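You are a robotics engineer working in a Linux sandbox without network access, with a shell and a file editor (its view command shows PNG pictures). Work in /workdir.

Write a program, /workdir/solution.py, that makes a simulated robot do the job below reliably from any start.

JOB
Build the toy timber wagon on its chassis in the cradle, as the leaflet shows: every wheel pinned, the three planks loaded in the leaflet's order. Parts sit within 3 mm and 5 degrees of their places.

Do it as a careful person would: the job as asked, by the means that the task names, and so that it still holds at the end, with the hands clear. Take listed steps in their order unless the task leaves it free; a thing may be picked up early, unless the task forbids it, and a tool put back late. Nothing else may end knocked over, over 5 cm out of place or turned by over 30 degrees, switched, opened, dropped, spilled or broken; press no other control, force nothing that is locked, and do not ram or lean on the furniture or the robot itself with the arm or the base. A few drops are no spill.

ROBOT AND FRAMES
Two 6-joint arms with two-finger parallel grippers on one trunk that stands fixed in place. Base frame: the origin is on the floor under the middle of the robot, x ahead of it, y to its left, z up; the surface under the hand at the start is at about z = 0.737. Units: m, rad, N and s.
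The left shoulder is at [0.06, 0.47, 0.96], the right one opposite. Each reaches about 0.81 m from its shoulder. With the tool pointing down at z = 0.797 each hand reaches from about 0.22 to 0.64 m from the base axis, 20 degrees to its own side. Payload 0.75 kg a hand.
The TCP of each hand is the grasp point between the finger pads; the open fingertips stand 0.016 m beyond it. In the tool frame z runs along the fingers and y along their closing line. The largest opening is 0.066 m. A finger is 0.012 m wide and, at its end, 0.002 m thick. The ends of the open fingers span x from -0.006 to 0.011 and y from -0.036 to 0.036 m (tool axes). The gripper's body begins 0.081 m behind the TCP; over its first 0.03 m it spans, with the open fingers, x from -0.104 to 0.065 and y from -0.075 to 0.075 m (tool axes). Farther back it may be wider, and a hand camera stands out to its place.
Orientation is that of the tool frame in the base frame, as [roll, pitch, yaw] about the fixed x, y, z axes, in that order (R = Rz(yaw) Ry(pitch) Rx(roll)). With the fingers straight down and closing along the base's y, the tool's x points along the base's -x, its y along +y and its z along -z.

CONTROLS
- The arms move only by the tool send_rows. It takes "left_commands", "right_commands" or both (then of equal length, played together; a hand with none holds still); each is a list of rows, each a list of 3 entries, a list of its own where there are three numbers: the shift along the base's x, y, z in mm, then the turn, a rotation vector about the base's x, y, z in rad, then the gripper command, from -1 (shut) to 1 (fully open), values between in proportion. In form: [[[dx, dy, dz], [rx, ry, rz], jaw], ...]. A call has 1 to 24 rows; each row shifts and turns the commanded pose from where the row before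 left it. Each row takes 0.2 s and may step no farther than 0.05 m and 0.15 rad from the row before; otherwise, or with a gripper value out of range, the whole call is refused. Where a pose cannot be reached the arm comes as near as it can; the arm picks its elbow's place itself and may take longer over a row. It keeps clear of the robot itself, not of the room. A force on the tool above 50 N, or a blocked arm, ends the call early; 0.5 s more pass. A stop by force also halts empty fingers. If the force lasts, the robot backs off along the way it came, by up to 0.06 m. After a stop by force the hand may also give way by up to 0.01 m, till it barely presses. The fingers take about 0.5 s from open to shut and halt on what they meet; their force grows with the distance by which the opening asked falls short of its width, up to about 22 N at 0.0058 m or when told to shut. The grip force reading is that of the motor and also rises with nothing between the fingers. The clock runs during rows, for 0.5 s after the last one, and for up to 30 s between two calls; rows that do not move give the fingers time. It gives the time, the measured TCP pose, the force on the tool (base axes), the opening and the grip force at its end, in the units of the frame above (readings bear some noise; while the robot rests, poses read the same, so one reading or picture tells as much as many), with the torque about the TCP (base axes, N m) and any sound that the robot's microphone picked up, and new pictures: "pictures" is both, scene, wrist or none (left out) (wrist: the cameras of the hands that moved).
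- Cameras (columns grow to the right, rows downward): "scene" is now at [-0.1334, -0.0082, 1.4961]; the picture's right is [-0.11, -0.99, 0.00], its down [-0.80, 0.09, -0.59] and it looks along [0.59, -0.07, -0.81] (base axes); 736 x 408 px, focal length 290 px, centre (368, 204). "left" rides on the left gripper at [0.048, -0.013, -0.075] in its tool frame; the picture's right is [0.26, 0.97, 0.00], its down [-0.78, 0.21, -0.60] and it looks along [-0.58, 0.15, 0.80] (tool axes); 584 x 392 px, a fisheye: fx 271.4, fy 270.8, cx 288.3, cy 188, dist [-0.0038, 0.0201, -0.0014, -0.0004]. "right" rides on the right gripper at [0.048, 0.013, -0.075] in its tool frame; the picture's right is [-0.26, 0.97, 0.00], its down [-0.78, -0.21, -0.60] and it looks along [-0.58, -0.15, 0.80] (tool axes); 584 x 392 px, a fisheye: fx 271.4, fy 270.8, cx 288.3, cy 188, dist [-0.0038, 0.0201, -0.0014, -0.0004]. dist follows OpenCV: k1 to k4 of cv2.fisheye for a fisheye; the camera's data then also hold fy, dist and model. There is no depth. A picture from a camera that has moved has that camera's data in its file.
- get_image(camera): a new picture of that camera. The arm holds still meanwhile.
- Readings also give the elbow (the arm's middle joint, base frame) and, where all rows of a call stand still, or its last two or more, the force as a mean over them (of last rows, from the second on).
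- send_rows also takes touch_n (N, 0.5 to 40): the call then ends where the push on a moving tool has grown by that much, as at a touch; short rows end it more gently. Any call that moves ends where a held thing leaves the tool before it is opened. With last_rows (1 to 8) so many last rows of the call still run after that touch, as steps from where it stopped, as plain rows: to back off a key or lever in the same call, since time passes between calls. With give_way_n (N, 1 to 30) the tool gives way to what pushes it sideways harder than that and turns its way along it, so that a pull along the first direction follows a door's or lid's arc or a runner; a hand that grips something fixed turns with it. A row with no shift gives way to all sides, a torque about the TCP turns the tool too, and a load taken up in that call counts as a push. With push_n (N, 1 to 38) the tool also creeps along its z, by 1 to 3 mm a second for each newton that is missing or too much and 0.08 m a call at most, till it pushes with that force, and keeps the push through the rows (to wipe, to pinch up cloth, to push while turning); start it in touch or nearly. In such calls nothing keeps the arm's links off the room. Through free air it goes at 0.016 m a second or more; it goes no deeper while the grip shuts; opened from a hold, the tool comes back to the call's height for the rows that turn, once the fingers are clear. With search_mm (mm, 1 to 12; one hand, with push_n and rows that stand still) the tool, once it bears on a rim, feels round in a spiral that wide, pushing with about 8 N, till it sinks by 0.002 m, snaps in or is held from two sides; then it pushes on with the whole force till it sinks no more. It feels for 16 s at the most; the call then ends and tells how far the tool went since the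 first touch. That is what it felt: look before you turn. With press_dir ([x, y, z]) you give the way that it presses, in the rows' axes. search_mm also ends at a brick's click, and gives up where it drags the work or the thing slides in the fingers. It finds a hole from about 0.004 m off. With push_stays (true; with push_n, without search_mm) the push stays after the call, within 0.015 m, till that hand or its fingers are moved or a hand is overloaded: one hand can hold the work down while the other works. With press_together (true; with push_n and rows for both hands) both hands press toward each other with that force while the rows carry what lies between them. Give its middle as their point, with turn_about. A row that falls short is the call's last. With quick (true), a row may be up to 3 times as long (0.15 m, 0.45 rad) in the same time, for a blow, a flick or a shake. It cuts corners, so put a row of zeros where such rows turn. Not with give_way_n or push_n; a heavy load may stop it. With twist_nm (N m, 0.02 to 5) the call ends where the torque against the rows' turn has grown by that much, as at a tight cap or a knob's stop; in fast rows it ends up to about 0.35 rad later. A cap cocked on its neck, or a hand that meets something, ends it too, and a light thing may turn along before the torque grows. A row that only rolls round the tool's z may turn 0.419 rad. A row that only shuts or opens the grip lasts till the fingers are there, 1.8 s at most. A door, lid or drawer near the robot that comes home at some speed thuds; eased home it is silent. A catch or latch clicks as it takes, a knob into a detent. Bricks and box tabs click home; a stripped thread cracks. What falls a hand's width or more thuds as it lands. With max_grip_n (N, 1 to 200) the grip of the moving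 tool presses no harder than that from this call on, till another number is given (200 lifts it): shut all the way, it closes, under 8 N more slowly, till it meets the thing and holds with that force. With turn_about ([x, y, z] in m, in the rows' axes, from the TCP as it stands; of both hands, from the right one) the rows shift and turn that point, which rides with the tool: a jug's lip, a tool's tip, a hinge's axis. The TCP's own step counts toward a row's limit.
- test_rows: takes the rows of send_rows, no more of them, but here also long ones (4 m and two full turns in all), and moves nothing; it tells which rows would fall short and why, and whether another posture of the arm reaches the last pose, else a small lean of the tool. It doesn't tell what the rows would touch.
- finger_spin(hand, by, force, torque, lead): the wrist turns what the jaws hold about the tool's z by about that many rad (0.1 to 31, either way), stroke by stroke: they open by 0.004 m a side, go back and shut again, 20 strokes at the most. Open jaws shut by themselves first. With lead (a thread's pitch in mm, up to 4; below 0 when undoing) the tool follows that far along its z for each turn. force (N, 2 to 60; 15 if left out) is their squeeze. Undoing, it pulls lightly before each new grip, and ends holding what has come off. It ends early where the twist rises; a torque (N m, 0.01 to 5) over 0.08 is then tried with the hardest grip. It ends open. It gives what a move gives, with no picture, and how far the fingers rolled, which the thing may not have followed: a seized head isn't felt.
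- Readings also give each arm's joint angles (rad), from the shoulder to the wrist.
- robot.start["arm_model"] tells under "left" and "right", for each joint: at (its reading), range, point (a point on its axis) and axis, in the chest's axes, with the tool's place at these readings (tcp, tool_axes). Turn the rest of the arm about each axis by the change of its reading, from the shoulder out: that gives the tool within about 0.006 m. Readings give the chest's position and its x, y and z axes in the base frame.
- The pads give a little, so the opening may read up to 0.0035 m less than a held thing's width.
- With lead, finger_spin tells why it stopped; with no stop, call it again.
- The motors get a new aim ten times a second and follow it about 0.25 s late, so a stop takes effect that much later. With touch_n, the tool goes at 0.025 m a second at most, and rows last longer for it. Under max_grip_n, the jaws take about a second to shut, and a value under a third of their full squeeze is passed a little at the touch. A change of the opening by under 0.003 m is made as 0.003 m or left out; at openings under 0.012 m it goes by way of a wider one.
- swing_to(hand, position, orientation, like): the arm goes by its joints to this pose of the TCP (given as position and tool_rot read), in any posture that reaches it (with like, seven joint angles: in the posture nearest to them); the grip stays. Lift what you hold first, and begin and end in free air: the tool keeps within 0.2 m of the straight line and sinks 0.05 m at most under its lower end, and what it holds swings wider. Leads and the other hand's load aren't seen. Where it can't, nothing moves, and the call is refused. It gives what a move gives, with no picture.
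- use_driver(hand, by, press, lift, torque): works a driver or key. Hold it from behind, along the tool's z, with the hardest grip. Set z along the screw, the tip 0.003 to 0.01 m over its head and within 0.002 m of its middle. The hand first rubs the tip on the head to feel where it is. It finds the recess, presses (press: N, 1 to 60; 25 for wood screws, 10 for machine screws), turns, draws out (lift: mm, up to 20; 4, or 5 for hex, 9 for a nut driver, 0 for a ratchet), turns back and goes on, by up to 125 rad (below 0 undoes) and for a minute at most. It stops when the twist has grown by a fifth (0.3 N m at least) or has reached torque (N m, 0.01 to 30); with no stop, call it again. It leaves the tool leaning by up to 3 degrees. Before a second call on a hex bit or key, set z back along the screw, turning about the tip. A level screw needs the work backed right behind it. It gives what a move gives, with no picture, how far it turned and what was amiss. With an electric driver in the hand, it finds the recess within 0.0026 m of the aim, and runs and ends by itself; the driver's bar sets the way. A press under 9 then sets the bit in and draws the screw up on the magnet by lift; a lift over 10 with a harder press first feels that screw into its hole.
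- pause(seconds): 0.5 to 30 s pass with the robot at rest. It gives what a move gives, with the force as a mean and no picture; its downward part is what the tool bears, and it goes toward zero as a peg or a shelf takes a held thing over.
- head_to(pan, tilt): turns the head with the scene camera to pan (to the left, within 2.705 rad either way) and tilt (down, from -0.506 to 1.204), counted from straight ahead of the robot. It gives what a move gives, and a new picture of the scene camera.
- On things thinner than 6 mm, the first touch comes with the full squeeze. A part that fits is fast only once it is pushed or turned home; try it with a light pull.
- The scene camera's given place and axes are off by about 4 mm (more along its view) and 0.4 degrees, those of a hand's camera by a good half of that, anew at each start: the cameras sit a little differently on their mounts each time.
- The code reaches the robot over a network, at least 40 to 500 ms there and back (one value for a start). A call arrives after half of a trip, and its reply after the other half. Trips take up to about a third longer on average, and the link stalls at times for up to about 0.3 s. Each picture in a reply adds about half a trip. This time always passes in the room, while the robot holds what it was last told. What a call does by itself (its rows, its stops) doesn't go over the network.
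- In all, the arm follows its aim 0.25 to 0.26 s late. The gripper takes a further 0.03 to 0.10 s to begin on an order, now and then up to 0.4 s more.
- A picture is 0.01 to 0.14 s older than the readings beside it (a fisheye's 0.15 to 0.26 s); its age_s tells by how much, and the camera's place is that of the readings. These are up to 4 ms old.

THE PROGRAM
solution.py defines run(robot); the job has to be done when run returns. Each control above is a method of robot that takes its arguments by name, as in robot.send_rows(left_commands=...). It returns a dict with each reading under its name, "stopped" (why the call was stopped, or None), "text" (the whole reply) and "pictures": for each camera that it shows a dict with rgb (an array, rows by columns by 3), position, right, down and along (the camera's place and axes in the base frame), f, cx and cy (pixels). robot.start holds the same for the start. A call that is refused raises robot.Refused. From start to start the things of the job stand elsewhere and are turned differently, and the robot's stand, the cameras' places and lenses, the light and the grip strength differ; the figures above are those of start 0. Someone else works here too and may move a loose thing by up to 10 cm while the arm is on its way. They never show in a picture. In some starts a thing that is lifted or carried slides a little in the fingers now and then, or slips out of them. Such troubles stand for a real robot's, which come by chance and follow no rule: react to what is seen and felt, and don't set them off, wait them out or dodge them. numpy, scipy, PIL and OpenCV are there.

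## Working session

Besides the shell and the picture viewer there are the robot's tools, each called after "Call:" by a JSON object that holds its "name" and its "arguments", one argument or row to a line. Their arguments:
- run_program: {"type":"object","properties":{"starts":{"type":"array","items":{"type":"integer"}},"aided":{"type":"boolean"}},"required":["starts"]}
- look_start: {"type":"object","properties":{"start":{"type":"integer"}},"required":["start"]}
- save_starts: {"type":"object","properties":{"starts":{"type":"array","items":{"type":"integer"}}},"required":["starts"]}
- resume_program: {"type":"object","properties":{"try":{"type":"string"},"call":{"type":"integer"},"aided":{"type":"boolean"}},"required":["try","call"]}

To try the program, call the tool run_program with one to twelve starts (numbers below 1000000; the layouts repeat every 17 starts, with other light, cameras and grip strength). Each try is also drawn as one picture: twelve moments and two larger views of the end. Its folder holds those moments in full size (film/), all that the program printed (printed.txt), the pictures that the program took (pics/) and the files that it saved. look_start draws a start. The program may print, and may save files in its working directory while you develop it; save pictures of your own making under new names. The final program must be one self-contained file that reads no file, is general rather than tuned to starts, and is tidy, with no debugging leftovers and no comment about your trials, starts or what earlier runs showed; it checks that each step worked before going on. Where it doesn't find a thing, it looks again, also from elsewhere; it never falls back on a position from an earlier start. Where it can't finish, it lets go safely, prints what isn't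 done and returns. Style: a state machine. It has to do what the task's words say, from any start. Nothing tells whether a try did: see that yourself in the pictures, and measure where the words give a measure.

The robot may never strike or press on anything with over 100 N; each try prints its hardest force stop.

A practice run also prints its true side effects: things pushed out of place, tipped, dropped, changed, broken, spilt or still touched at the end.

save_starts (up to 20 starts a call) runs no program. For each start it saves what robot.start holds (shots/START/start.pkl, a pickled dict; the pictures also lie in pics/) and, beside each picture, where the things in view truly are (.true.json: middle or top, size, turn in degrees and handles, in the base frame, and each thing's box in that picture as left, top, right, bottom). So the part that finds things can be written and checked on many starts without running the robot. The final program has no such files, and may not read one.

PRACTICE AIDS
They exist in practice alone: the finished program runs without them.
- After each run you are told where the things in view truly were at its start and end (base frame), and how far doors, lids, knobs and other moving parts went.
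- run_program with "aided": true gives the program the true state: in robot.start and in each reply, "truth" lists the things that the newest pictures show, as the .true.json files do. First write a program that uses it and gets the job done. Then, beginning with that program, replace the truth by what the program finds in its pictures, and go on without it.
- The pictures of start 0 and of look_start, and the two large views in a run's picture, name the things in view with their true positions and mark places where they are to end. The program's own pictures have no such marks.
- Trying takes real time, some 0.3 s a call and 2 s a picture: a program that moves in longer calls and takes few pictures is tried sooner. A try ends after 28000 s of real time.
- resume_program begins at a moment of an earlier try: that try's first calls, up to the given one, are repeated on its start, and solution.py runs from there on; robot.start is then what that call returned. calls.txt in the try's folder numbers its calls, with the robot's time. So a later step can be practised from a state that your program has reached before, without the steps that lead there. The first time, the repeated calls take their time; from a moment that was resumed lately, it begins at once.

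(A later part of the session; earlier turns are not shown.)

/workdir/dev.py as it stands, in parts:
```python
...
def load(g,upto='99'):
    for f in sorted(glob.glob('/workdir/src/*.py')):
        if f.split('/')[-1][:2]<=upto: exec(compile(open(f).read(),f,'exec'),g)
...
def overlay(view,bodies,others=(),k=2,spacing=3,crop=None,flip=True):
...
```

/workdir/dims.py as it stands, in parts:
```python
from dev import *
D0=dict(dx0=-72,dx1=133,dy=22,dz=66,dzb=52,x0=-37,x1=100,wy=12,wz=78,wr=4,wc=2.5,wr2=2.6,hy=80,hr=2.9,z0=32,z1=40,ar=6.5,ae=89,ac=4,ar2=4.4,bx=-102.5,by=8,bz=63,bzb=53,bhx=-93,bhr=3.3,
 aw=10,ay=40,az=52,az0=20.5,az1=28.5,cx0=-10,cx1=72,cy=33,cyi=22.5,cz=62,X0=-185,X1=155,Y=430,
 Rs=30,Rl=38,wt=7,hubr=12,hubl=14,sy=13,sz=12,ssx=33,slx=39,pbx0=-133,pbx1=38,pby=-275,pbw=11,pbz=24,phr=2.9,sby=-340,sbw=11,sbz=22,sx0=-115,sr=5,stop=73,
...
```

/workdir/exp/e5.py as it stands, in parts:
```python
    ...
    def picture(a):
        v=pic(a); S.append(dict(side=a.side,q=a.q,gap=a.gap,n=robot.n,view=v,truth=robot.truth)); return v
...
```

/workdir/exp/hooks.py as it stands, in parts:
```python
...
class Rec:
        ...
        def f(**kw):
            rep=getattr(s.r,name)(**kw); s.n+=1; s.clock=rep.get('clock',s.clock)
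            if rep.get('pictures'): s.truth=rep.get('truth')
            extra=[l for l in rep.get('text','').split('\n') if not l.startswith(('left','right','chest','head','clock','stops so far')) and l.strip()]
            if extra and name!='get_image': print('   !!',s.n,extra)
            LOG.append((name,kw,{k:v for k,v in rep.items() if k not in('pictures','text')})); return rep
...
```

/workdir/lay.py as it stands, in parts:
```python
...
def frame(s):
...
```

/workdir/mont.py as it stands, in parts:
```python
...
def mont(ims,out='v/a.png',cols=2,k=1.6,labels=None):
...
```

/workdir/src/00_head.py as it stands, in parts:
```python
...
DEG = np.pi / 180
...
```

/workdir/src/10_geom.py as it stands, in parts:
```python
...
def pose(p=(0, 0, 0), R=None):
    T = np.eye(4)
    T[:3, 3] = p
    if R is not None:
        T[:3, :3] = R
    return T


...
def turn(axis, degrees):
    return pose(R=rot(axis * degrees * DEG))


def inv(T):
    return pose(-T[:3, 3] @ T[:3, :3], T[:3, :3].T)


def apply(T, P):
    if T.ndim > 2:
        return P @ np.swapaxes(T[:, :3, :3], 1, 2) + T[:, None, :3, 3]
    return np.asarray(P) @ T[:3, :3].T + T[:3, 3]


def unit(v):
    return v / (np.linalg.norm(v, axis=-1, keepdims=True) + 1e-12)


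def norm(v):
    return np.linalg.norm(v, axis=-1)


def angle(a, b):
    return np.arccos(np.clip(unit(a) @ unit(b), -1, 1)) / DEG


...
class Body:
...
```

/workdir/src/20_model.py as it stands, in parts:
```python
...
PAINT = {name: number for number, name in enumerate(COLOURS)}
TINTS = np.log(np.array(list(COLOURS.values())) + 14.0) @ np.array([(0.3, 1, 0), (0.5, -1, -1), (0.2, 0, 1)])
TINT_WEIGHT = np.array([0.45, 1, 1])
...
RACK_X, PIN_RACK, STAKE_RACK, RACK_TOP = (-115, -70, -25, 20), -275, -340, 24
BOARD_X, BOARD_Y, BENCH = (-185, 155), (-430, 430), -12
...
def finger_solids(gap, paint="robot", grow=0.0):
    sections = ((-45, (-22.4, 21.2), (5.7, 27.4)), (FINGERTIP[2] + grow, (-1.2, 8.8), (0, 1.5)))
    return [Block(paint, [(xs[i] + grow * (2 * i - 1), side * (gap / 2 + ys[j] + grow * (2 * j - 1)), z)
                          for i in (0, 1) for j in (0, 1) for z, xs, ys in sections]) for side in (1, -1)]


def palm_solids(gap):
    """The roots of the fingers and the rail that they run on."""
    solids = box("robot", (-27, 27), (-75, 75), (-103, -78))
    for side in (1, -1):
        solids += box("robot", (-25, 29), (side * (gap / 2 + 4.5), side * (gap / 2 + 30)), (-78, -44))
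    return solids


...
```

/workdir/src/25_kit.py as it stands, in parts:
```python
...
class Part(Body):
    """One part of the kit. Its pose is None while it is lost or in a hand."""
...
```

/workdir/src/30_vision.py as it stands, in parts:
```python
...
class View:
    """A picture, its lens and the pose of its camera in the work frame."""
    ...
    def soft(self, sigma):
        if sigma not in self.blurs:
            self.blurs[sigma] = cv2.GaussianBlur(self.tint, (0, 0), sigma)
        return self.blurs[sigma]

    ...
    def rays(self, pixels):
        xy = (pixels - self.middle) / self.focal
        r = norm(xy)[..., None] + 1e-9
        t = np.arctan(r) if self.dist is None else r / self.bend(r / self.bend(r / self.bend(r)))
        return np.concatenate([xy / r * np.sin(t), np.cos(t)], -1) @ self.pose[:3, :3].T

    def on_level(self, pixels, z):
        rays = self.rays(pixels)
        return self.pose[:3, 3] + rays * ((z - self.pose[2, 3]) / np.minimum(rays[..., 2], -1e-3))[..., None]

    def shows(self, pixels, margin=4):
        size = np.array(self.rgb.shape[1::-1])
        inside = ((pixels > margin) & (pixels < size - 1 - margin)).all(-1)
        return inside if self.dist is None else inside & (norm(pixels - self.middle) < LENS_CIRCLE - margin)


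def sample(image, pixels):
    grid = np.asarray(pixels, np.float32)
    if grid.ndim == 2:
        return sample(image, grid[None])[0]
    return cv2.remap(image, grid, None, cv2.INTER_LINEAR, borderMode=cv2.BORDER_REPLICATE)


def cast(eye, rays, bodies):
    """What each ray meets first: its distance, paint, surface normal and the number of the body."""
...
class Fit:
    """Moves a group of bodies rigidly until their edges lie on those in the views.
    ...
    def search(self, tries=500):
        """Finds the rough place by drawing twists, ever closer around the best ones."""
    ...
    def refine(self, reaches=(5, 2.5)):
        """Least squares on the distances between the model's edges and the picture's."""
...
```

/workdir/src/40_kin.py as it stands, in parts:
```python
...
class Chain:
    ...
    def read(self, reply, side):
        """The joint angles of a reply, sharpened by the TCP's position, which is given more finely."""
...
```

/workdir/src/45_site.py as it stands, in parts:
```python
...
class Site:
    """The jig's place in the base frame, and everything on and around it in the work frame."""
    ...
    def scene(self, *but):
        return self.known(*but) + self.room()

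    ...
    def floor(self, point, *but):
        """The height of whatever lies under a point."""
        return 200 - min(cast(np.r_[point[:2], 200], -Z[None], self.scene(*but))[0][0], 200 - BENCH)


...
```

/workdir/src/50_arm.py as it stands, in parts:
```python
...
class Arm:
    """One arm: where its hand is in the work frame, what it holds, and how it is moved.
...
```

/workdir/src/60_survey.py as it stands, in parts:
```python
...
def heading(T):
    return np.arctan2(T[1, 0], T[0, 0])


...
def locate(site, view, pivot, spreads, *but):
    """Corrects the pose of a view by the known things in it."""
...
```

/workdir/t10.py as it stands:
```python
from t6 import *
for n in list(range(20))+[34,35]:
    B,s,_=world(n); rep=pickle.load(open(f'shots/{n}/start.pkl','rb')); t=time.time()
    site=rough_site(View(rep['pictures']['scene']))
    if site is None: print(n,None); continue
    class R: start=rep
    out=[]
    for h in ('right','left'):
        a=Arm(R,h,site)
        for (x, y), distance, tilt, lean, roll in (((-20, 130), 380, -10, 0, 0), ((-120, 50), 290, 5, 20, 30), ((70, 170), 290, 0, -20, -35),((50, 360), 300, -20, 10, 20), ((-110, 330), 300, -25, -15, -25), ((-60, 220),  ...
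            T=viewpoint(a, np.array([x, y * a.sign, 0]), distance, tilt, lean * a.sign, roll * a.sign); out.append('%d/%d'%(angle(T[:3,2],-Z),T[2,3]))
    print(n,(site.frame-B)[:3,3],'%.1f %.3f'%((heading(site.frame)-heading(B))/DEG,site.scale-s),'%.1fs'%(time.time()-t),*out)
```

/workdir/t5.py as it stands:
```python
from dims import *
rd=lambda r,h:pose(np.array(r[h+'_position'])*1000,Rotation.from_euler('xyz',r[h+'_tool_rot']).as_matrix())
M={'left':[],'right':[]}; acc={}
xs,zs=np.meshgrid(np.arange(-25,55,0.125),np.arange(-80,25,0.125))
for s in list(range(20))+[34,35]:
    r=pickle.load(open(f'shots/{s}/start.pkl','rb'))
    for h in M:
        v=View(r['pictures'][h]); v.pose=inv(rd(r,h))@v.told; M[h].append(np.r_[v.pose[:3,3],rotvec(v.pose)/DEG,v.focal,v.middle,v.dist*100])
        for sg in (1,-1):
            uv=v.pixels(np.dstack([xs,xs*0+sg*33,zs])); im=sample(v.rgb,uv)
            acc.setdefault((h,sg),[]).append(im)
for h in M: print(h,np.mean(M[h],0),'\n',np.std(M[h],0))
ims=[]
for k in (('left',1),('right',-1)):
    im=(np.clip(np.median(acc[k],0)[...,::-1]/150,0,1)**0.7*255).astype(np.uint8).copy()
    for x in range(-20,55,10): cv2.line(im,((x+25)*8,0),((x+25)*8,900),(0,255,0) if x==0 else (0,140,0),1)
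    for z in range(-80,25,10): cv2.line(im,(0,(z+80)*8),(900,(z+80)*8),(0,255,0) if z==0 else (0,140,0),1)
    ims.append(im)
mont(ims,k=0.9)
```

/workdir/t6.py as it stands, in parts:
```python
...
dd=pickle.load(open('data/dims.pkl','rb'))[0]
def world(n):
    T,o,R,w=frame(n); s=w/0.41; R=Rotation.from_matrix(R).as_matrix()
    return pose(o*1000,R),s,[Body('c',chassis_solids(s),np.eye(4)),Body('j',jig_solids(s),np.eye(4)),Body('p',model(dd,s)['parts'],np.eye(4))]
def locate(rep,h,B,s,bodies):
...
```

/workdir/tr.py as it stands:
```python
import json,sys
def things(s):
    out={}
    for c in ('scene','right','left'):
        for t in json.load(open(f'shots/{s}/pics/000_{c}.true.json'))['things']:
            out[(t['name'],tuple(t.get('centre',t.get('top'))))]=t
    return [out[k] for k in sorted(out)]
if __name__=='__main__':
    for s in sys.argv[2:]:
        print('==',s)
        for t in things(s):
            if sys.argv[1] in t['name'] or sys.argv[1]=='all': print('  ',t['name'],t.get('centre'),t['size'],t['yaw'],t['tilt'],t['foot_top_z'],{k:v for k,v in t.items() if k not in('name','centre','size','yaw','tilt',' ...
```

Call:
{"name": "run_program", "arguments": {
  "starts": [0,5,9,13],
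  "aided": true
}}

```text
start 0: the program ran to its end; ended at 112 s after 41 calls; force stops 0; side effects: none; picture: runs/009_start0/film.png
truly, at the start (base frame, m): small wheel middle [0.488, 0.114, 0.776], turned -143.0 degrees; linchpin middle [0.502, -0.325, 0.769], turned 80.0 degrees; small wheel middle [0.446, -0.269, 0.776], turned -143.0 degrees; linchpin middle [0.394, -0.131, 0.754], turned 161.0 degrees; large wheel middle [0.582, 0.103, 0.784], turned -6.0 degrees; linchpin middle [0.692, -0.244, 0.75], turned 76.0 degrees; large wheel middle [0.539, -0.279, 0.784], turned -6.0 degrees; linchpin middle [0.641, -0.294, 0.754], turned 96.0 degrees; wagon bolster middle [0.428, -0.036, 0.758], turned 102.0 degrees; wagon bolster middle [0.433, 0.056, 0.758], turned -21.0 degrees; wagon stake middle [0.417, -0.393, 0.787], turned -96.0 degrees; wagon stake middle [0.459, -0.398, 0.787], turned -96.0 degrees; wagon stake middle [0.501, -0.403, 0.787], turned -96.0 degrees; wagon stake middle [0.543, -0.408, 0.787], turned -96.0 degrees; dark toy plank middle [0.544, 0.188, 0.762], turned -96.0 degrees; pale toy plank middle [0.552, 0.261, 0.762], turned -96.0 degrees
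truly, at the end (base frame, m): small wheel middle [0.488, 0.114, 0.776], turned -143.0 degrees; linchpin middle [0.502, -0.325, 0.769], turned 80.0 degrees; small wheel middle [0.446, -0.269, 0.776], turned -143.0 degrees; linchpin middle [0.394, -0.131, 0.754], turned 161.0 degrees; large wheel middle [0.582, 0.103, 0.784], turned -6.0 degrees; large wheel middle [0.539, -0.279, 0.784], turned -6.0 degrees; wagon bolster middle [0.428, -0.036, 0.758], turned 102.0 degrees; wagon bolster middle [0.433, 0.056, 0.758], turned -21.0 degrees; wagon stake middle [0.417, -0.393, 0.787], turned -96.0 degrees; wagon stake middle [0.459, -0.398, 0.787], turned -96.0 degrees; wagon stake middle [0.501, -0.403, 0.787], turned -96.0 degrees; wagon stake middle [0.543, -0.408, 0.787], turned -96.0 degrees; dark toy plank middle [0.544, 0.188, 0.762], turned -96.0 degrees; pale toy plank middle [0.552, 0.261, 0.762], turned -96.0 degrees; reddish toy plank middle [0.688, 0.153, 0.762], turned -6.0 degrees
rough [-8.8 -8.3  0.7] -0.011 views 12 cpu 9

start 5: the program ran to its end; ended at 115 s after 41 calls; force stops 0; side effects: none; picture: runs/009_start5/film.png
truly, at the start (base frame, m): small wheel middle [0.429, 0.262, 0.786], turned 0.0 degrees; linchpin middle [0.424, -0.308, 0.763], turned -48.0 degrees; small wheel middle [0.428, -0.134, 0.786], turned 0.0 degrees; linchpin middle [0.372, -0.317, 0.763], turned 124.0 degrees; large wheel middle [0.526, 0.262, 0.794], turned 0.0 degrees; linchpin middle [0.336, 0.013, 0.764], turned -132.0 degrees; large wheel middle [0.525, -0.134, 0.794], turned 0.0 degrees; linchpin middle [0.594, -0.113, 0.763], turned -160.0 degrees; wagon bolster middle [0.5, 0.206, 0.767], turned 161.0 degrees; wagon bolster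 middle [0.362, -0.236, 0.767], turned 56.0 degrees; wagon stake middle [0.413, -0.264, 0.797], turned -90.0 degrees; wagon stake middle [0.457, -0.264, 0.797], turned -90.0 degrees; wagon stake middle [0.5, -0.264, 0.797], turned -90.0 degrees; wagon stake middle [0.544, -0.264, 0.797], turned -90.0 degrees; dark toy plank middle [0.478, 0.344, 0.771], turned -90.0 degrees; pale toy plank middle [0.478, 0.419, 0.771], turned -90.0 degrees
truly, at the end (base frame, m): small wheel middle [0.429, 0.262, 0.786], turned 0.0 degrees; linchpin middle [0.424, -0.308, 0.763], turned -48.0 degrees; small wheel middle [0.428, -0.134, 0.786], turned 0.0 degrees; linchpin middle [0.372, -0.317, 0.763], turned 124.0 degrees; large wheel middle [0.526, 0.262, 0.794], turned 0.0 degrees; linchpin middle [0.336, 0.013, 0.764], turned -132.0 degrees; large wheel middle [0.525, -0.134, 0.794], turned 0.0 degrees; linchpin middle [0.594, -0.113, 0.763], turned -160.0 degrees; wagon bolster middle [0.5, 0.206, 0.767], turned 161.0 degrees; wagon bolster middle [0.362, -0.236, 0.767], turned 56.0 degrees; wagon stake middle [0.413, -0.264, 0.797], turned -90.0 degrees; wagon stake middle [0.457, -0.264, 0.797], turned -90.0 degrees; wagon stake middle [0.5, -0.264, 0.797], turned -90.0 degrees; wagon stake middle [0.544, -0.264, 0.797], turned -90.0 degrees; dark toy plank middle [0.478, 0.344, 0.771], turned -90.0 degrees; pale toy plank middle [0.478, 0.419, 0.771], turned -90.0 degrees
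rough [ 5.1 -5.9 -7.9] 0.012 views 12 cpu 9

start 9: the program ran to its end; ended at 112 s after 41 calls; force stops 0; side effects: none; picture: runs/009_start9/film.png
truly, at the start (base frame, m): small wheel middle [0.363, 0.237, 0.779], turned 15.0 degrees; linchpin middle [0.398, -0.029, 0.755], turned -168.0 degrees; small wheel middle [0.463, -0.146, 0.779], turned 15.0 degrees; linchpin middle [0.666, -0.139, 0.755], turned -178.0 degrees; large wheel middle [0.456, 0.262, 0.787], turned -120.0 degrees; linchpin middle [0.369, -0.106, 0.755], turned 12.0 degrees; large wheel middle [0.557, -0.121, 0.787], turned -120.0 degrees; linchpin middle [0.664, -0.068, 0.755], turned 45.0 degrees; wagon bolster middle [0.334, 0.152, 0.76], turned 134.0 degrees; wagon bolster middle [0.469, -0.078, 0.76], turned 169.0 degrees; wagon stake middle [0.483, -0.275, 0.79], turned -75.0 degrees; wagon stake middle [0.525, -0.264, 0.79], turned -75.0 degrees; wagon stake middle [0.567, -0.253, 0.79], turned -75.0 degrees; wagon stake middle [0.609, -0.242, 0.79], turned -75.0 degrees; dark toy plank middle [0.388, 0.329, 0.764], turned -75.0 degrees; pale toy plank middle [0.369, 0.401, 0.764], turned -75.0 degrees
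truly, at the end (base frame, m): small wheel middle [0.363, 0.237, 0.779], turned 15.0 degrees; linchpin middle [0.398, -0.029, 0.755], turned -168.0 degrees; small wheel middle [0.463, -0.146, 0.779], turned 15.0 degrees; linchpin middle [0.666, -0.139, 0.755], turned -178.0 degrees; large wheel middle [0.456, 0.262, 0.787], turned -120.0 degrees; linchpin middle [0.369, -0.106, 0.755], turned 12.0 degrees; large wheel middle [0.557, -0.121, 0.787], turned -120.0 degrees; linchpin middle [0.664, -0.068, 0.755], turned 45.0 degrees; wagon bolster middle [0.334, 0.152, 0.76], turned 134.0 degrees; wagon bolster middle [0.469, -0.078, 0.76], turned 169.0 degrees; wagon stake middle [0.483, -0.275, 0.79], turned -75.0 degrees; wagon stake middle [0.525, -0.264, 0.79], turned -75.0 degrees; wagon stake middle [0.567, -0.253, 0.79], turned -75.0 degrees; dark toy plank middle [0.388, 0.329, 0.764], turned -75.0 degrees; pale toy plank middle [0.369, 0.401, 0.764], turned -75.0 degrees; reddish toy plank middle [0.54, 0.348, 0.764], turned 15.0 degrees
rough [-1.7  0.1  0.2] -0.009 views 12 cpu 9

start 13: the program ran to its end; ended at 112 s after 40 calls; force stops 0; side effects: none; picture: runs/009_start13/film.png
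truly, at the start (base frame, m): small wheel middle [0.399, 0.289, 0.787], turned -44.0 degrees; linchpin middle [0.553, -0.199, 0.763], turned -78.0 degrees; small wheel middle [0.436, -0.116, 0.787], turned -44.0 degrees; linchpin middle [0.346, 0.084, 0.763], turned 116.0 degrees; large wheel middle [0.498, 0.298, 0.795], turned -119.0 degrees; linchpin middle [0.41, -0.295, 0.763], turned -119.0 degrees; large wheel middle [0.535, -0.107, 0.795], turned -119.0 degrees; linchpin middle [0.565, -0.013, 0.763], turned 81.0 degrees; wagon bolster middle [0.333, 0.165, 0.768], turned 111.0 degrees; wagon bolster middle [0.369, -0.016, 0.768], turned 158.0 degrees; wagon stake middle [0.433, -0.251, 0.798], turned -85.0 degrees; wagon stake middle [0.478, -0.247, 0.798], turned -85.0 degrees; wagon stake middle [0.522, -0.243, 0.798], turned -85.0 degrees; wagon stake middle [0.567, -0.239, 0.798], turned -85.0 degrees; dark toy plank middle [0.441, 0.378, 0.772], turned -85.0 degrees; pale toy plank middle [0.434, 0.455, 0.772], turned -85.0 degrees
truly, at the end (base frame, m): small wheel middle [0.399, 0.289, 0.787], turned -44.0 degrees; linchpin middle [0.553, -0.199, 0.763], turned -78.0 degrees; small wheel middle [0.436, -0.116, 0.787], turned -44.0 degrees; linchpin middle [0.346, 0.084, 0.763], turned 116.0 degrees; large wheel middle [0.498, 0.298, 0.795], turned -119.0 degrees; linchpin middle [0.41, -0.295, 0.763], turned -119.0 degrees; large wheel middle [0.535, -0.107, 0.795], turned -119.0 degrees; linchpin middle [0.565, -0.013, 0.763], turned 81.0 degrees; wagon bolster middle [0.333, 0.165, 0.768], turned 111.0 degrees; wagon bolster middle [0.369, -0.016, 0.768], turned 158.0 degrees; wagon stake middle [0.433, -0.251, 0.798], turned -85.0 degrees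; wagon stake middle [0.478, -0.247, 0.798], turned -85.0 degrees; wagon stake middle [0.522, -0.243, 0.798], turned -85.0 degrees; wagon stake middle [0.567, -0.239, 0.798], turned -85.0 degrees; dark toy plank middle [0.441, 0.378, 0.772], turned -85.0 degrees; pale toy plank middle [0.434, 0.455, 0.772], turned -85.0 degrees
rough [10.7  7.1 -7.5] 0.01 views 12 cpu 9
```

```bash
cd /workdir && cat > src/65_find.py <<'E'


# ---------------------------------------------------------------- finding loose parts

class Backdrop:
    """What a view should show of the known things, so that a loose part stands out against it."""

    def __init__(self, view, bodies):
        rows, columns = view.tint.shape[:2]
        pixels = np.moveaxis(np.mgrid[0:rows:2, 0:columns:2][::-1], 0, -1) + 0.5
        found = cast(view.pose[:3, 3], view.rays(pixels.reshape(-1, 2)), bodies + view.hand)
        self.depth, paint = (a.reshape(pixels.shape[:2]).repeat(2, 0).repeat(2, 1) for a in found[:2])
        paint[~view.shows(pixels).repeat(2, 0).repeat(2, 1)] = PAINT["robot"]
        self.hidden = cv2.dilate(np.uint8(paint <= PAINT["robot"]), np.ones((7, 7))) > 0
        self.view, self.paint, tint = view, paint, view.soft(0.7)
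        seen = {p: np.median(tint[(paint == p) & ~self.hidden], 0)
                for p in np.flatnonzero(np.bincount(paint[~self.hidden]) > 150)}
        self.light = seen.get(PAINT["board"], TINTS[PAINT["board"]]) - TINTS[PAINT["board"]]
        self.tints = np.array([seen.get(p, own + self.light) for p, own in enumerate(TINTS)])

    def likeness(self, paint):
        """For each pixel, how much it looks like that paint and not like the backdrop, and if one can tell."""
        contrast = (TINTS[PAINT[paint]] + self.light - self.tints) * TINT_WEIGHT
        size, way = norm(contrast)[self.paint] + 1e-6, unit(contrast)[self.paint]
        change = (self.view.soft(0.7) - self.tints[self.paint]) * TINT_WEIGHT
        toward = (change * way).sum(-1)
        aside = norm(change - toward[..., None] * way) / (0.05 + 0.5 * np.maximum(toward, 0))
        telling = cv2.erode(np.uint8((size > 0.2) & ~self.hidden), np.ones((3, 3))) > 0
        return np.float32(np.clip(2 * toward / size - 0.4, 0, 1) * np.exp(-0.5 * aside ** 4) * telling), telling


class Patch:
    """The pixels around a point, for telling how well a body there would match what stands out."""

    def __init__(self, backdrop, likeness, point, radius):
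        view = backdrop.view
        self.eye, size = view.pose[:3, 3], radius * view.focal[0] / norm(point - view.pose[:3, 3])
        grid = np.moveaxis(np.mgrid[-size:size:max(size / 22, 1), -size:size:max(size / 22, 1)], 0, -1)
        pixels = np.rint(view.pixels(point) + grid)
        self.shape, self.used = grid.shape[:2], view.shows(pixels)
        column, row = pixels[self.used].astype(int).T
        self.rays, self.depth = view.rays(pixels[self.used]), backdrop.depth[row, column]
        self.like, self.telling = likeness[0][row, column], likeness[1][row, column]

    def match(self, body):
        """The contrast between the body's picture and the rim around it, and the share of it that shows."""
        depth, paint, _, _ = cast(self.eye, self.rays, [body])
        cover = np.zeros(self.shape, np.uint8)
        cover[self.used] = np.isfinite(depth)
        rim = (cv2.dilate(cover, np.ones((7, 7))) > cover)[self.used] & self.telling
        inside = (depth < self.depth + 2) & self.telling & (paint != PAINT["hole"])
        if inside.sum() < 12:
            return 0.0, 0.0
        whole = not (cv2.dilate(cover, np.ones((3, 3))) > self.used).any()
        return (self.like[inside].sum() / (inside.sum() + self.like[rim].sum()),
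                inside.sum() / cover.sum() * (1 if whole else 0.5))


def peaks(backdrop, likeness, kind):
    """Points over the bench where something of the kind's size and colour stands out."""
    view, cell = backdrop.view, 2
    grid = np.moveaxis(np.mgrid[-240:330:cell, -620:620:cell, 0:1], 0, -1)[:, :, 0] + kind.rests[0][:3, 3]
    pixels = view.pixels(grid)
    top = sample(likeness, pixels) * view.shows(pixels) * (norm(grid - view.pose[:3, 3]) < 450)
    size = np.prod(np.sort(kind.half)[1:]) ** 0.5 / 3 / cell
    top = cv2.GaussianBlur(top, (0, 0), size) - cv2.GaussianBlur(top, (0, 0), 3 * size)
    peak = (top == cv2.dilate(top, np.ones((int(4 * size),) * 2))) & (top > 0.22)
    return grid[peak][np.argsort(-top[peak])[:8]]


def settle(site, views, kind, place, spread, *but):
    """Fits a part to the views, starting from a pose, with a spread in the work frame's axes."""
    fit = Fit(views, [Part(kind, place)], site.scene(*but), pose(place[:3, 3]), spread, 2.5).search(250).refine((3, 2))
    return fit.motion @ place, fit


def sightings_of(site, kind, backdrops):
    """Poses at which unaccounted parts of a kind seem to lie, the most convincing first."""
    likenesses, found = [backdrop.likeness(kind.paint) for backdrop in backdrops], []
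    turns = [turn(Z, yaw) for yaw in range(0, 360, 15)]
    for backdrop, likeness in zip(backdrops, likenesses):
        view = backdrop.view
        for point in peaks(backdrop, likeness[0], kind):
            patch, guesses = Patch(backdrop, likeness, point, 1.25 * norm(kind.half)), []
            for rest in kind.rests:
                spots = [view.on_level(view.pixels(point), z + rest[2, 3]) for z in (0, BENCH, RACK_TOP)]
                spots = [p for p in spots if abs(site.floor(p) + rest[2, 3] - p[2]) < 3] or spots[:1]
                poses = [pose(p, (T @ rest)[:3, :3]) for p in spots
                         for T in (turns[:1] if kind.round and abs(rest[2, 2]) > 0.99 else turns)]
                guesses.append(max(((patch.match(Part(kind, T))[0], T) for T in poses), key=first))
            for quality, place in guesses:
                if quality > max(0.3, 0.8 * max(map(first, guesses))):
                    place, fit = settle(site, [view], kind, place, (3, 3, 0.5, 1, 1, 10))
                    if fit.found > 0.45:
                        found.append(place)
    rated = []
    for place in found:
        quality, shown = np.array([Patch(b, like, place[:3, 3], 1.25 * norm(kind.half)).match(Part(kind, place))
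                                   for b, like in zip(backdrops, likenesses)]).T
        weight = shown ** 2 * [(250 / norm(place[:3, 3] - b.view.pose[:3, 3])) ** 2 for b in backdrops]
        rated.append((quality @ weight / (weight.sum() + 0.15), place))
    chosen = []
    for quality, place in sorted(rated, key=first, reverse=True):
        if all(norm(place[:3, 3] - other[:3, 3]) > 2 * np.median(kind.half) for _, other in chosen):
            chosen.append((quality, place))
    return chosen


def first(pair):
    return pair[0]
E
cat > sv.py <<'E'
from t6 import *
from tr import things
def pic(d,n,h):
    p=json.load(open(f'{d}/pics/{n:03d}_{h}.json')); p['rgb']=cv2.imread(f'{d}/pics/{n:03d}_{h}.png')[...,::-1]; return p
def survey_of(d):
    D=pickle.load(open(d+'/log.pkl','rb')); site=Site(D['frame'],D['scale']); V=[]
    for s in D['S']:
        v=View(pic(d,s['n'],s['side'])); v.pose=s['pose']; v.side=s['side']
        v.riders=[Body("hand", finger_solids(s['gap'], grow=0.3) + palm_solids(s['gap']), inv(D['arms'][s['side']]['mount']))]; V.append(v)
    T=[]
    for t in D['LOG'][0][2]['truth']+[t for s in D['S'] for t in s['truth']]:
        t['p']=apply(inv(site.frame),np.array(t['centre'])*1000)
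        if not any(u['name']==t['name'] and norm(u['p']-t['p'])<5 for u in T): T.append(t)
    return D,site,V,T
if __name__=='__main__':
  for d in sys.argv[1:]:
    D,site,V,T=survey_of(d); B,s,_=world(int(d.split('start')[1])%17); t=time.time()
    print(d,(site.frame-B)[:3,3],'%.3f'%(site.scale-s))
    bs=[Backdrop(v,site.scene()) for v in V]
    for kind in (site.parts[-1].kind,site.parts[-3].kind):
        F=sightings_of(site,kind,bs); tr=[t for t in T if kind.name in t['name']]
        for i,(q,P) in enumerate(F[:len(tr)+2]):
            c=apply(P,(0,0,-10*s*(kind.name=='linchpin'))); u=min(tr,key=lambda t:norm(t['p']-c))
            print('   ',kind.name[:3],'%.2f'%q,c.round(0),'tilt %d'%angle(P[:3,2],Z),'err',(c-u['p']).round(0) if norm(c-u['p'])<20 else 'FALSE')
        for p,(q,P) in zip([p for p in site.parts if p.kind is kind],F): p.pose=P
    print('   %.1fs'%(time.time()-t))
E
mkdir -p data/sv; for n in 0 5 9 13; do mkdir -p data/sv/start$n; cp -r runs/009_start$n/{pics,log.pkl} data/sv/start$n; done; python3 sv.py data/sv/*
```

```text
Traceback (most recent call last):
  File "/workdir/sv.py", line 17, in <module>
    D,site,V,T=survey_of(d); B,s,_=world(int(d.split('start')[1])%17); t=time.time()
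               ~~~~~~~~~^^^
  File "/workdir/sv.py", line 8, in survey_of
    v=View(pic(d,s['n'],s['side'])); v.pose=s['pose']; v.side=s['side']
           ~~~^^^^^^^^^^^^^^^^^^^^
  File "/workdir/sv.py", line 4, in pic
    p=json.load(open(f'{d}/pics/{n:03d}_{h}.json')); p['rgb']=cv2.imread(f'{d}/pics/{n:03d}_{h}.png')[...,::-1]; return p
                ~~~~^^^^^^^^^^^^^^^^^^^^^^^^^^^^^^
FileNotFoundError: [Errno 2] No such file or directory: 'data/sv/start0/pics/006_right.json'
```

```bash
cd /workdir && ls data/sv/start0/pics | grep png | tr '\n' ' '; python3 -c "
import pickle; D=pickle.load(open('data/sv/start0/log.pkl','rb')); print([s['n'] for s in D['S']]); print([l[0] for l in D['LOG'][:9]])"; head -8 runs/009_start0/calls.txt
```

```text
000_left.png 000_right.png 000_scene.png 003_scene.png 007_right.png 010_right.png 014_right.png 018_right.png 022_right.png 026_right.png 033_left.png 036_left.png 040_left.png 044_left.png 048_left.png 052_left.png [6, 8, 11, 14, 17, 20, 25, 27, 30, 33, 36, 39]
['start', 'swing_to', 'swing_to', 'get_image', 'send_rows', 'send_rows', 'get_image', 'send_rows', 'get_image']
1 1.8 s swing_to
2 3.8 s swing_to
3 3.9 s get_image
4 8.9 s send_rows
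5 12.1 s send_rows
6 12.2 s get_image
7 17.7 s send_rows
8 17.8 s get_image
```

```bash
cd /workdir && python3 - <<'E'
s=open('sv.py').read()
s=s.replace("""    p=json.load(open(f'{d}/pics/{n:03d}_{h}.json')); p['rgb']=cv2.imread(f'{d}/pics/{n:03d}_{h}.png')[...,::-1]; return p""","""    f=sorted(glob.glob(f'{d}/pics/*_{h}.png'),key=lambda f:int(f.split('/')[-1].split('_')[0]))[n]
    p=json.load(open(f[:-3]+'json')); p['rgb']=cv2.imread(f)[...,::-1]; return p""")
s=s.replace("pic(d,s['n'],s['side'])","pic(d,1+sum(v.side==s['side'] for v in V),s['side'])")
open('sv.py','w').write(s)
E
python3 sv.py data/sv/*
```

```text
data/sv/start0 [-1.086 -1.97   0.344] -0.000
    bol 0.67 [-142.  129.    9.] tilt 0 err [-0. -3. -0.]
    bol 0.63 [-137.   38.   10.] tilt 89 err [-1. -1.  1.]
    bol 0.47 [-163.  134.    9.] tilt 0 err FALSE
    bol 0.44 [-144.   60.   10.] tilt 89 err FALSE
    lin 0.60 [ 103. -196.    5.] tilt 90 err [-1. -2. -1.]
    lin 0.57 [-160.  -62.    5.] tilt 89 err [-0. -3. -1.]
    lin 0.43 [ 109. -195.    5.] tilt 89 err [ 6. -2. -1.]
    lin 0.37 [ 152. -130.   -7.] tilt 89 err [ 3.  8. -9.]
    lin 0.33 [-120.  131.    5.] tilt 90 err FALSE
    lin 0.33 [ -28. -243.    5.] tilt 89 err [  3.  -4. -16.]
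   8.1s
data/sv/start13 [-2.143 -2.838 -1.548] 0.002
    bol 0.64 [-176.   86.   10.] tilt 0 err [-2. -2. -2.]
    bol 0.49 [-182.  108.   11.] tilt 90 err FALSE
    bol 0.48 [-170.   64.   10.] tilt 0 err FALSE
    bol 0.38 [-157.  -98.   10.] tilt 0 err [-3. -2. -2.]
    lin 0.65 [-141. -380.    6.] tilt 90 err [-3. -3. -1.]
    lin 0.58 [  38. -113.    5.] tilt 90 err [-3. -4. -1.]
    lin 0.51 [-171.    4.    5.] tilt 90 err [-3. -3. -1.]
    lin 0.47 [  11. -297.    5.] tilt 90 err [-2. -3. -1.]
    lin 0.37 [  41. -114.    5.] tilt 89 err [ 0. -5. -1.]
    lin 0.31 [-143. -110.    6.] tilt 90 err FALSE
   7.6s
data/sv/start5 [ 1.558  3.409 -1.08 ] 0.000
    bol 0.67 [-26. 142.  10.] tilt 0 err [ 2.  4. -0.]
    bol 0.64 [-163. -301.   10.] tilt 0 err [ 2.  3. -0.]
    bol 0.47 [ -3. 134.   9.] tilt 0 err FALSE
    bol 0.26 [-69. 160.  11.] tilt 89 err FALSE
    lin 0.59 [-101. -372.    5.] tilt 90 err [ 2.  3. -1.]
    lin 0.50 [-153. -382.    5.] tilt 90 err [ 2.  3. -1.]
    lin 0.47 [  70. -177.    5.] tilt 90 err [ 3.  3. -1.]
    lin 0.24 [  66. -178.    5.] tilt 89 err [-1.  2. -1.]
    lin 0.12 [-47. 136.   5.] tilt 89 err FALSE
    lin 0.12 [-201.  -23.   -7.] tilt 89 err FALSE
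   7.7s
data/sv/start9 [-2.804 -1.555 -1.224] 0.001
    bol 0.71 [-146.  124.   11.] tilt 89 err [-4. -1. -1.]
    bol 0.66 [ -74. -134.   11.] tilt 89 err [-2. -1. -0.]
    bol 0.48 [-132.   99.   10.] tilt 89 err FALSE
    bol 0.47 [-157.  144.   10.] tilt 90 err FALSE
    lin 0.47 [-131.  -68.    5.] tilt 90 err [-3. -1. -1.]
    lin 0.44 [-178. -135.    5.] tilt 89 err [-2. -1. -1.]
    lin 0.43 [ -96. -133.    5.] tilt 89 err FALSE
    lin 0.43 [ -97. -132.    5.] tilt 89 err FALSE
    lin 0.34 [-124.   99.    5.] tilt 89 err FALSE
    lin 0.32 [-148.  146.    5.] tilt 89 err FALSE
   6.9s
```

```bash
cd /workdir && cat > t11.py <<'E'
from sv import *
ims=[]
for n,i in ((9,2),(5,1),(0,2),(13,1)):
    D,site,V,T=survey_of(f'data/sv/start{n}'); b=Backdrop(V[i],site.scene()); print(n,b.light,b.tints[PAINT['bench']]-b.light,TINTS[PAINT['bench']])
    ims.append(overlay(V[i],[],k=1))
    for p in ('pin','wood'):
        l,t=b.likeness(p); ims.append(np.dstack([l*255+60*~t,l*255,l*255]).astype(np.uint8)[::-1,::-1])
mont(ims,cols=3,k=0.9)
E
python3 t11.py
```

```text
9 [-0.081  0.037 -0.065] [ 5.31   0.003 -0.289] [ 5.188  0.174 -0.395]
5 [ 0.134  0.026 -0.134] [ 5.312  0.024 -0.238] [ 5.188  0.174 -0.395]
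0 [ 0.004 -0.02  -0.006] [ 5.109  0.034 -0.273] [ 5.188  0.174 -0.395]
13 [ 0.116  0.06  -0.115] [ 5.158  0.028 -0.392] [ 5.188  0.174 -0.395]
```

View /workdir/v/a.png

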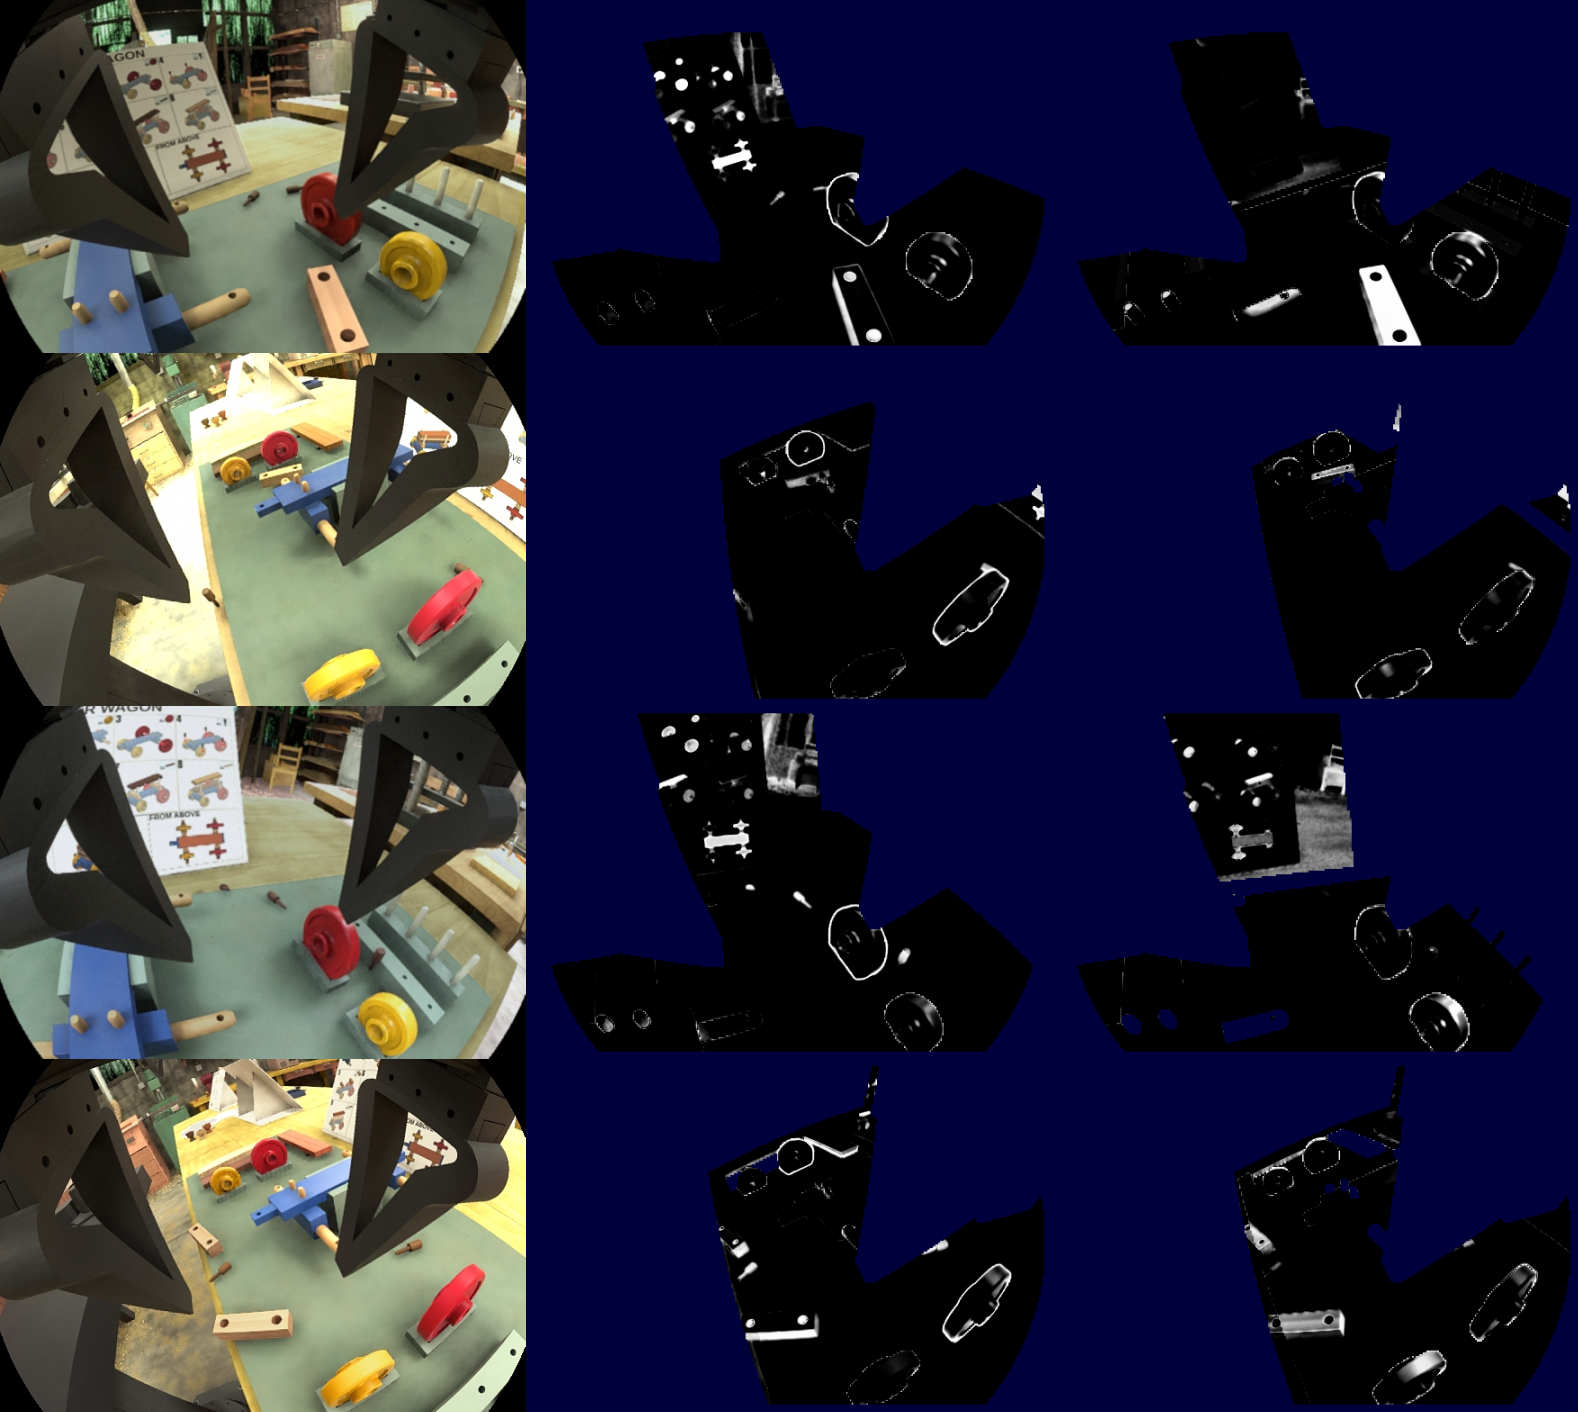

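```bash
cd /workdir && cat > t12.py <<'E'
from sv import *
S={}
for n in range(17):
    B,s,_=world(n); rep=pickle.load(open(f'shots/{n}/start.pkl','rb')); site=Site(B,s)
    for h in ('right','left'):
        class R: start=rep; get_image=staticmethod(lambda camera:rep)
        a=Arm(R,h,site); v=a.picture(); locate(site,v,a.tool,((6,4),(4,1.5))); extra=[]
        for t in things(n):
            p=apply(inv(B),np.array(t['centre'])*1000); yaw=t['yaw']-heading(B)/DEG
            if 'bols' in t['name']: k=site.parts[-1].kind; C=[pose((*p[:2],10*s))@turn(Z,yaw)]
            elif 'linch' in t['name'] and t['tilt']==90: k=site.parts[-3].kind; C=[pose((*p[:2],5.45*s))@turn(Z,yaw+d)@turn(Y,90)@pose((0,0,10*s)) for d in (90,-90)]
            else: continue
            if v.shows(v.pixels(p),30):
                P,f=max((settle(site,[v],k,P,(1.5,1.5,.3,1,1,3)) for P in C),key=lambda x:x[1].found)
                if f.found>0.5: extra.append(Part(k,P))
        b=Backdrop(v,site.scene()+extra)
        for name,p in PAINT.items():
            m=(cv2.erode(np.uint8(b.paint==p),np.ones((3,3)))>0)&~b.hidden
            if m.sum()>20: S.setdefault(name,[]).append(np.r_[np.median(v.tint[m],0),b.light])
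for k,a in S.items():
    a=np.array(a); t=a[:,:3]; l=a[:,3:]-np.array(S['board'])[:,3:].mean(0)
    rgb=np.exp(np.linalg.solve(np.array([(0.3, 1, 0), (0.5, -1, -1), (0.2, 0, 1)]).T,t.mean(0)))-14
    print('%-8s'%k,len(a),rgb.round(0),t.mean(0).round(2),t.std(0).round(2),(t-l/2).std(0).round(2),(t-l).std(0).round(2))
E
python3 - <<'E'
s=open('/workdir/src/30_vision.py').read()
s=s.replace("    if grid.ndim == 2:\n        return sample(image, grid[None])[0]\n","    if grid.ndim == 2:\n        return sample(image, grid[None])[0]\n")
E
python3 t12.py
```

```text
Traceback (most recent call last):
  File "/workdir/t12.py", line 7, in <module>
    a=Arm(R,h,site); v=a.picture(); locate(site,v,a.tool,((6,4),(4,1.5))); extra=[]
                                    ~~~~~~^^^^^^^^^^^^^^^^^^^^^^^^^^^^^^^
TypeError: locate() missing 1 required positional argument: 'bodies'
```

```bash
cd /workdir && mkdir -p old && mv ba0.py ba1.py t1.py t2.py t3.py t4.py t5.py t6.py t7.py t8.py t9.py t10.py dims.py old/ && python3 - <<'E'
s=open('sv.py').read()
s=s.replace("from t6 import *\n","from dev import *\nimport lay\n").replace("def pic(","""def world(n):
    T,o,R,w=lay.frame(n); return pose(o*1000,Rotation.from_matrix(R).as_matrix()),w/0.41,None
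def pic(""",1)
open('sv.py','w').write(s)
E
python3 t12.py
```

```text
board    34 [128. 137. 115.] [ 4.97 -0.06 -0.15] [0.24 0.05 0.04] [0.12 0.02 0.02] [0. 0. 0.]
fixture  34 [122. 129. 114.] [ 4.93 -0.05 -0.12] [0.29 0.04 0.04] [0.22 0.02 0.02] [0.2  0.01 0.01]
bench    34 [214. 187. 127.] [ 5.27  0.12 -0.36] [0.18 0.08 0.11] [0.11 0.07 0.1 ] [0.14 0.07 0.09]
paper    34 [214. 206. 183.] [ 5.38  0.04 -0.11] [0.22 0.05 0.07] [0.13 0.03 0.06] [0.12 0.04 0.07]
blue     31 [ 95. 114. 152.] [ 4.86 -0.16  0.26] [0.31 0.08 0.09] [0.23 0.07 0.09] [0.2  0.06 0.09]
wood     34 [218. 187. 136.] [ 5.29  0.14 -0.3 ] [0.23 0.07 0.08] [0.14 0.07 0.08] [0.13 0.08 0.07]
hole     18 [63. 38. 18.] [ 3.97  0.39 -0.51] [0.31 0.16 0.13] [0.26 0.16 0.12] [0.26 0.16 0.12]
yellow   33 [184. 144.  34.] [ 4.89  0.23 -1.19] [0.23 0.08 0.2 ] [0.16 0.07 0.19] [0.17 0.07 0.19]
red      34 [156.  49.  34.] [ 4.38  1.   -0.27] [0.23 0.12 0.25] [0.15 0.12 0.25] [0.13 0.12 0.25]
pin      22 [107.  79.  58.] [ 4.56  0.26 -0.26] [0.22 0.06 0.09] [0.16 0.04 0.07] [0.15 0.04 0.07]
stake    21 [172. 163. 137.] [ 5.16  0.05 -0.16] [0.2  0.05 0.05] [0.12 0.03 0.03] [0.1  0.02 0.02]
dark     25 [151. 110.  82.] [ 4.86  0.28 -0.26] [0.25 0.06 0.08] [0.21 0.05 0.07] [0.22 0.05 0.07]
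pale     20 [239. 228. 182.] [ 5.46  0.04 -0.21] [0.14 0.07 0.09] [0.09 0.06 0.08] [0.16 0.06 0.07]
reddish  18 [214. 149.  97.] [ 5.12  0.33 -0.39] [0.27 0.09 0.09] [0.2  0.09 0.09] [0.2  0.1  0.08]
```

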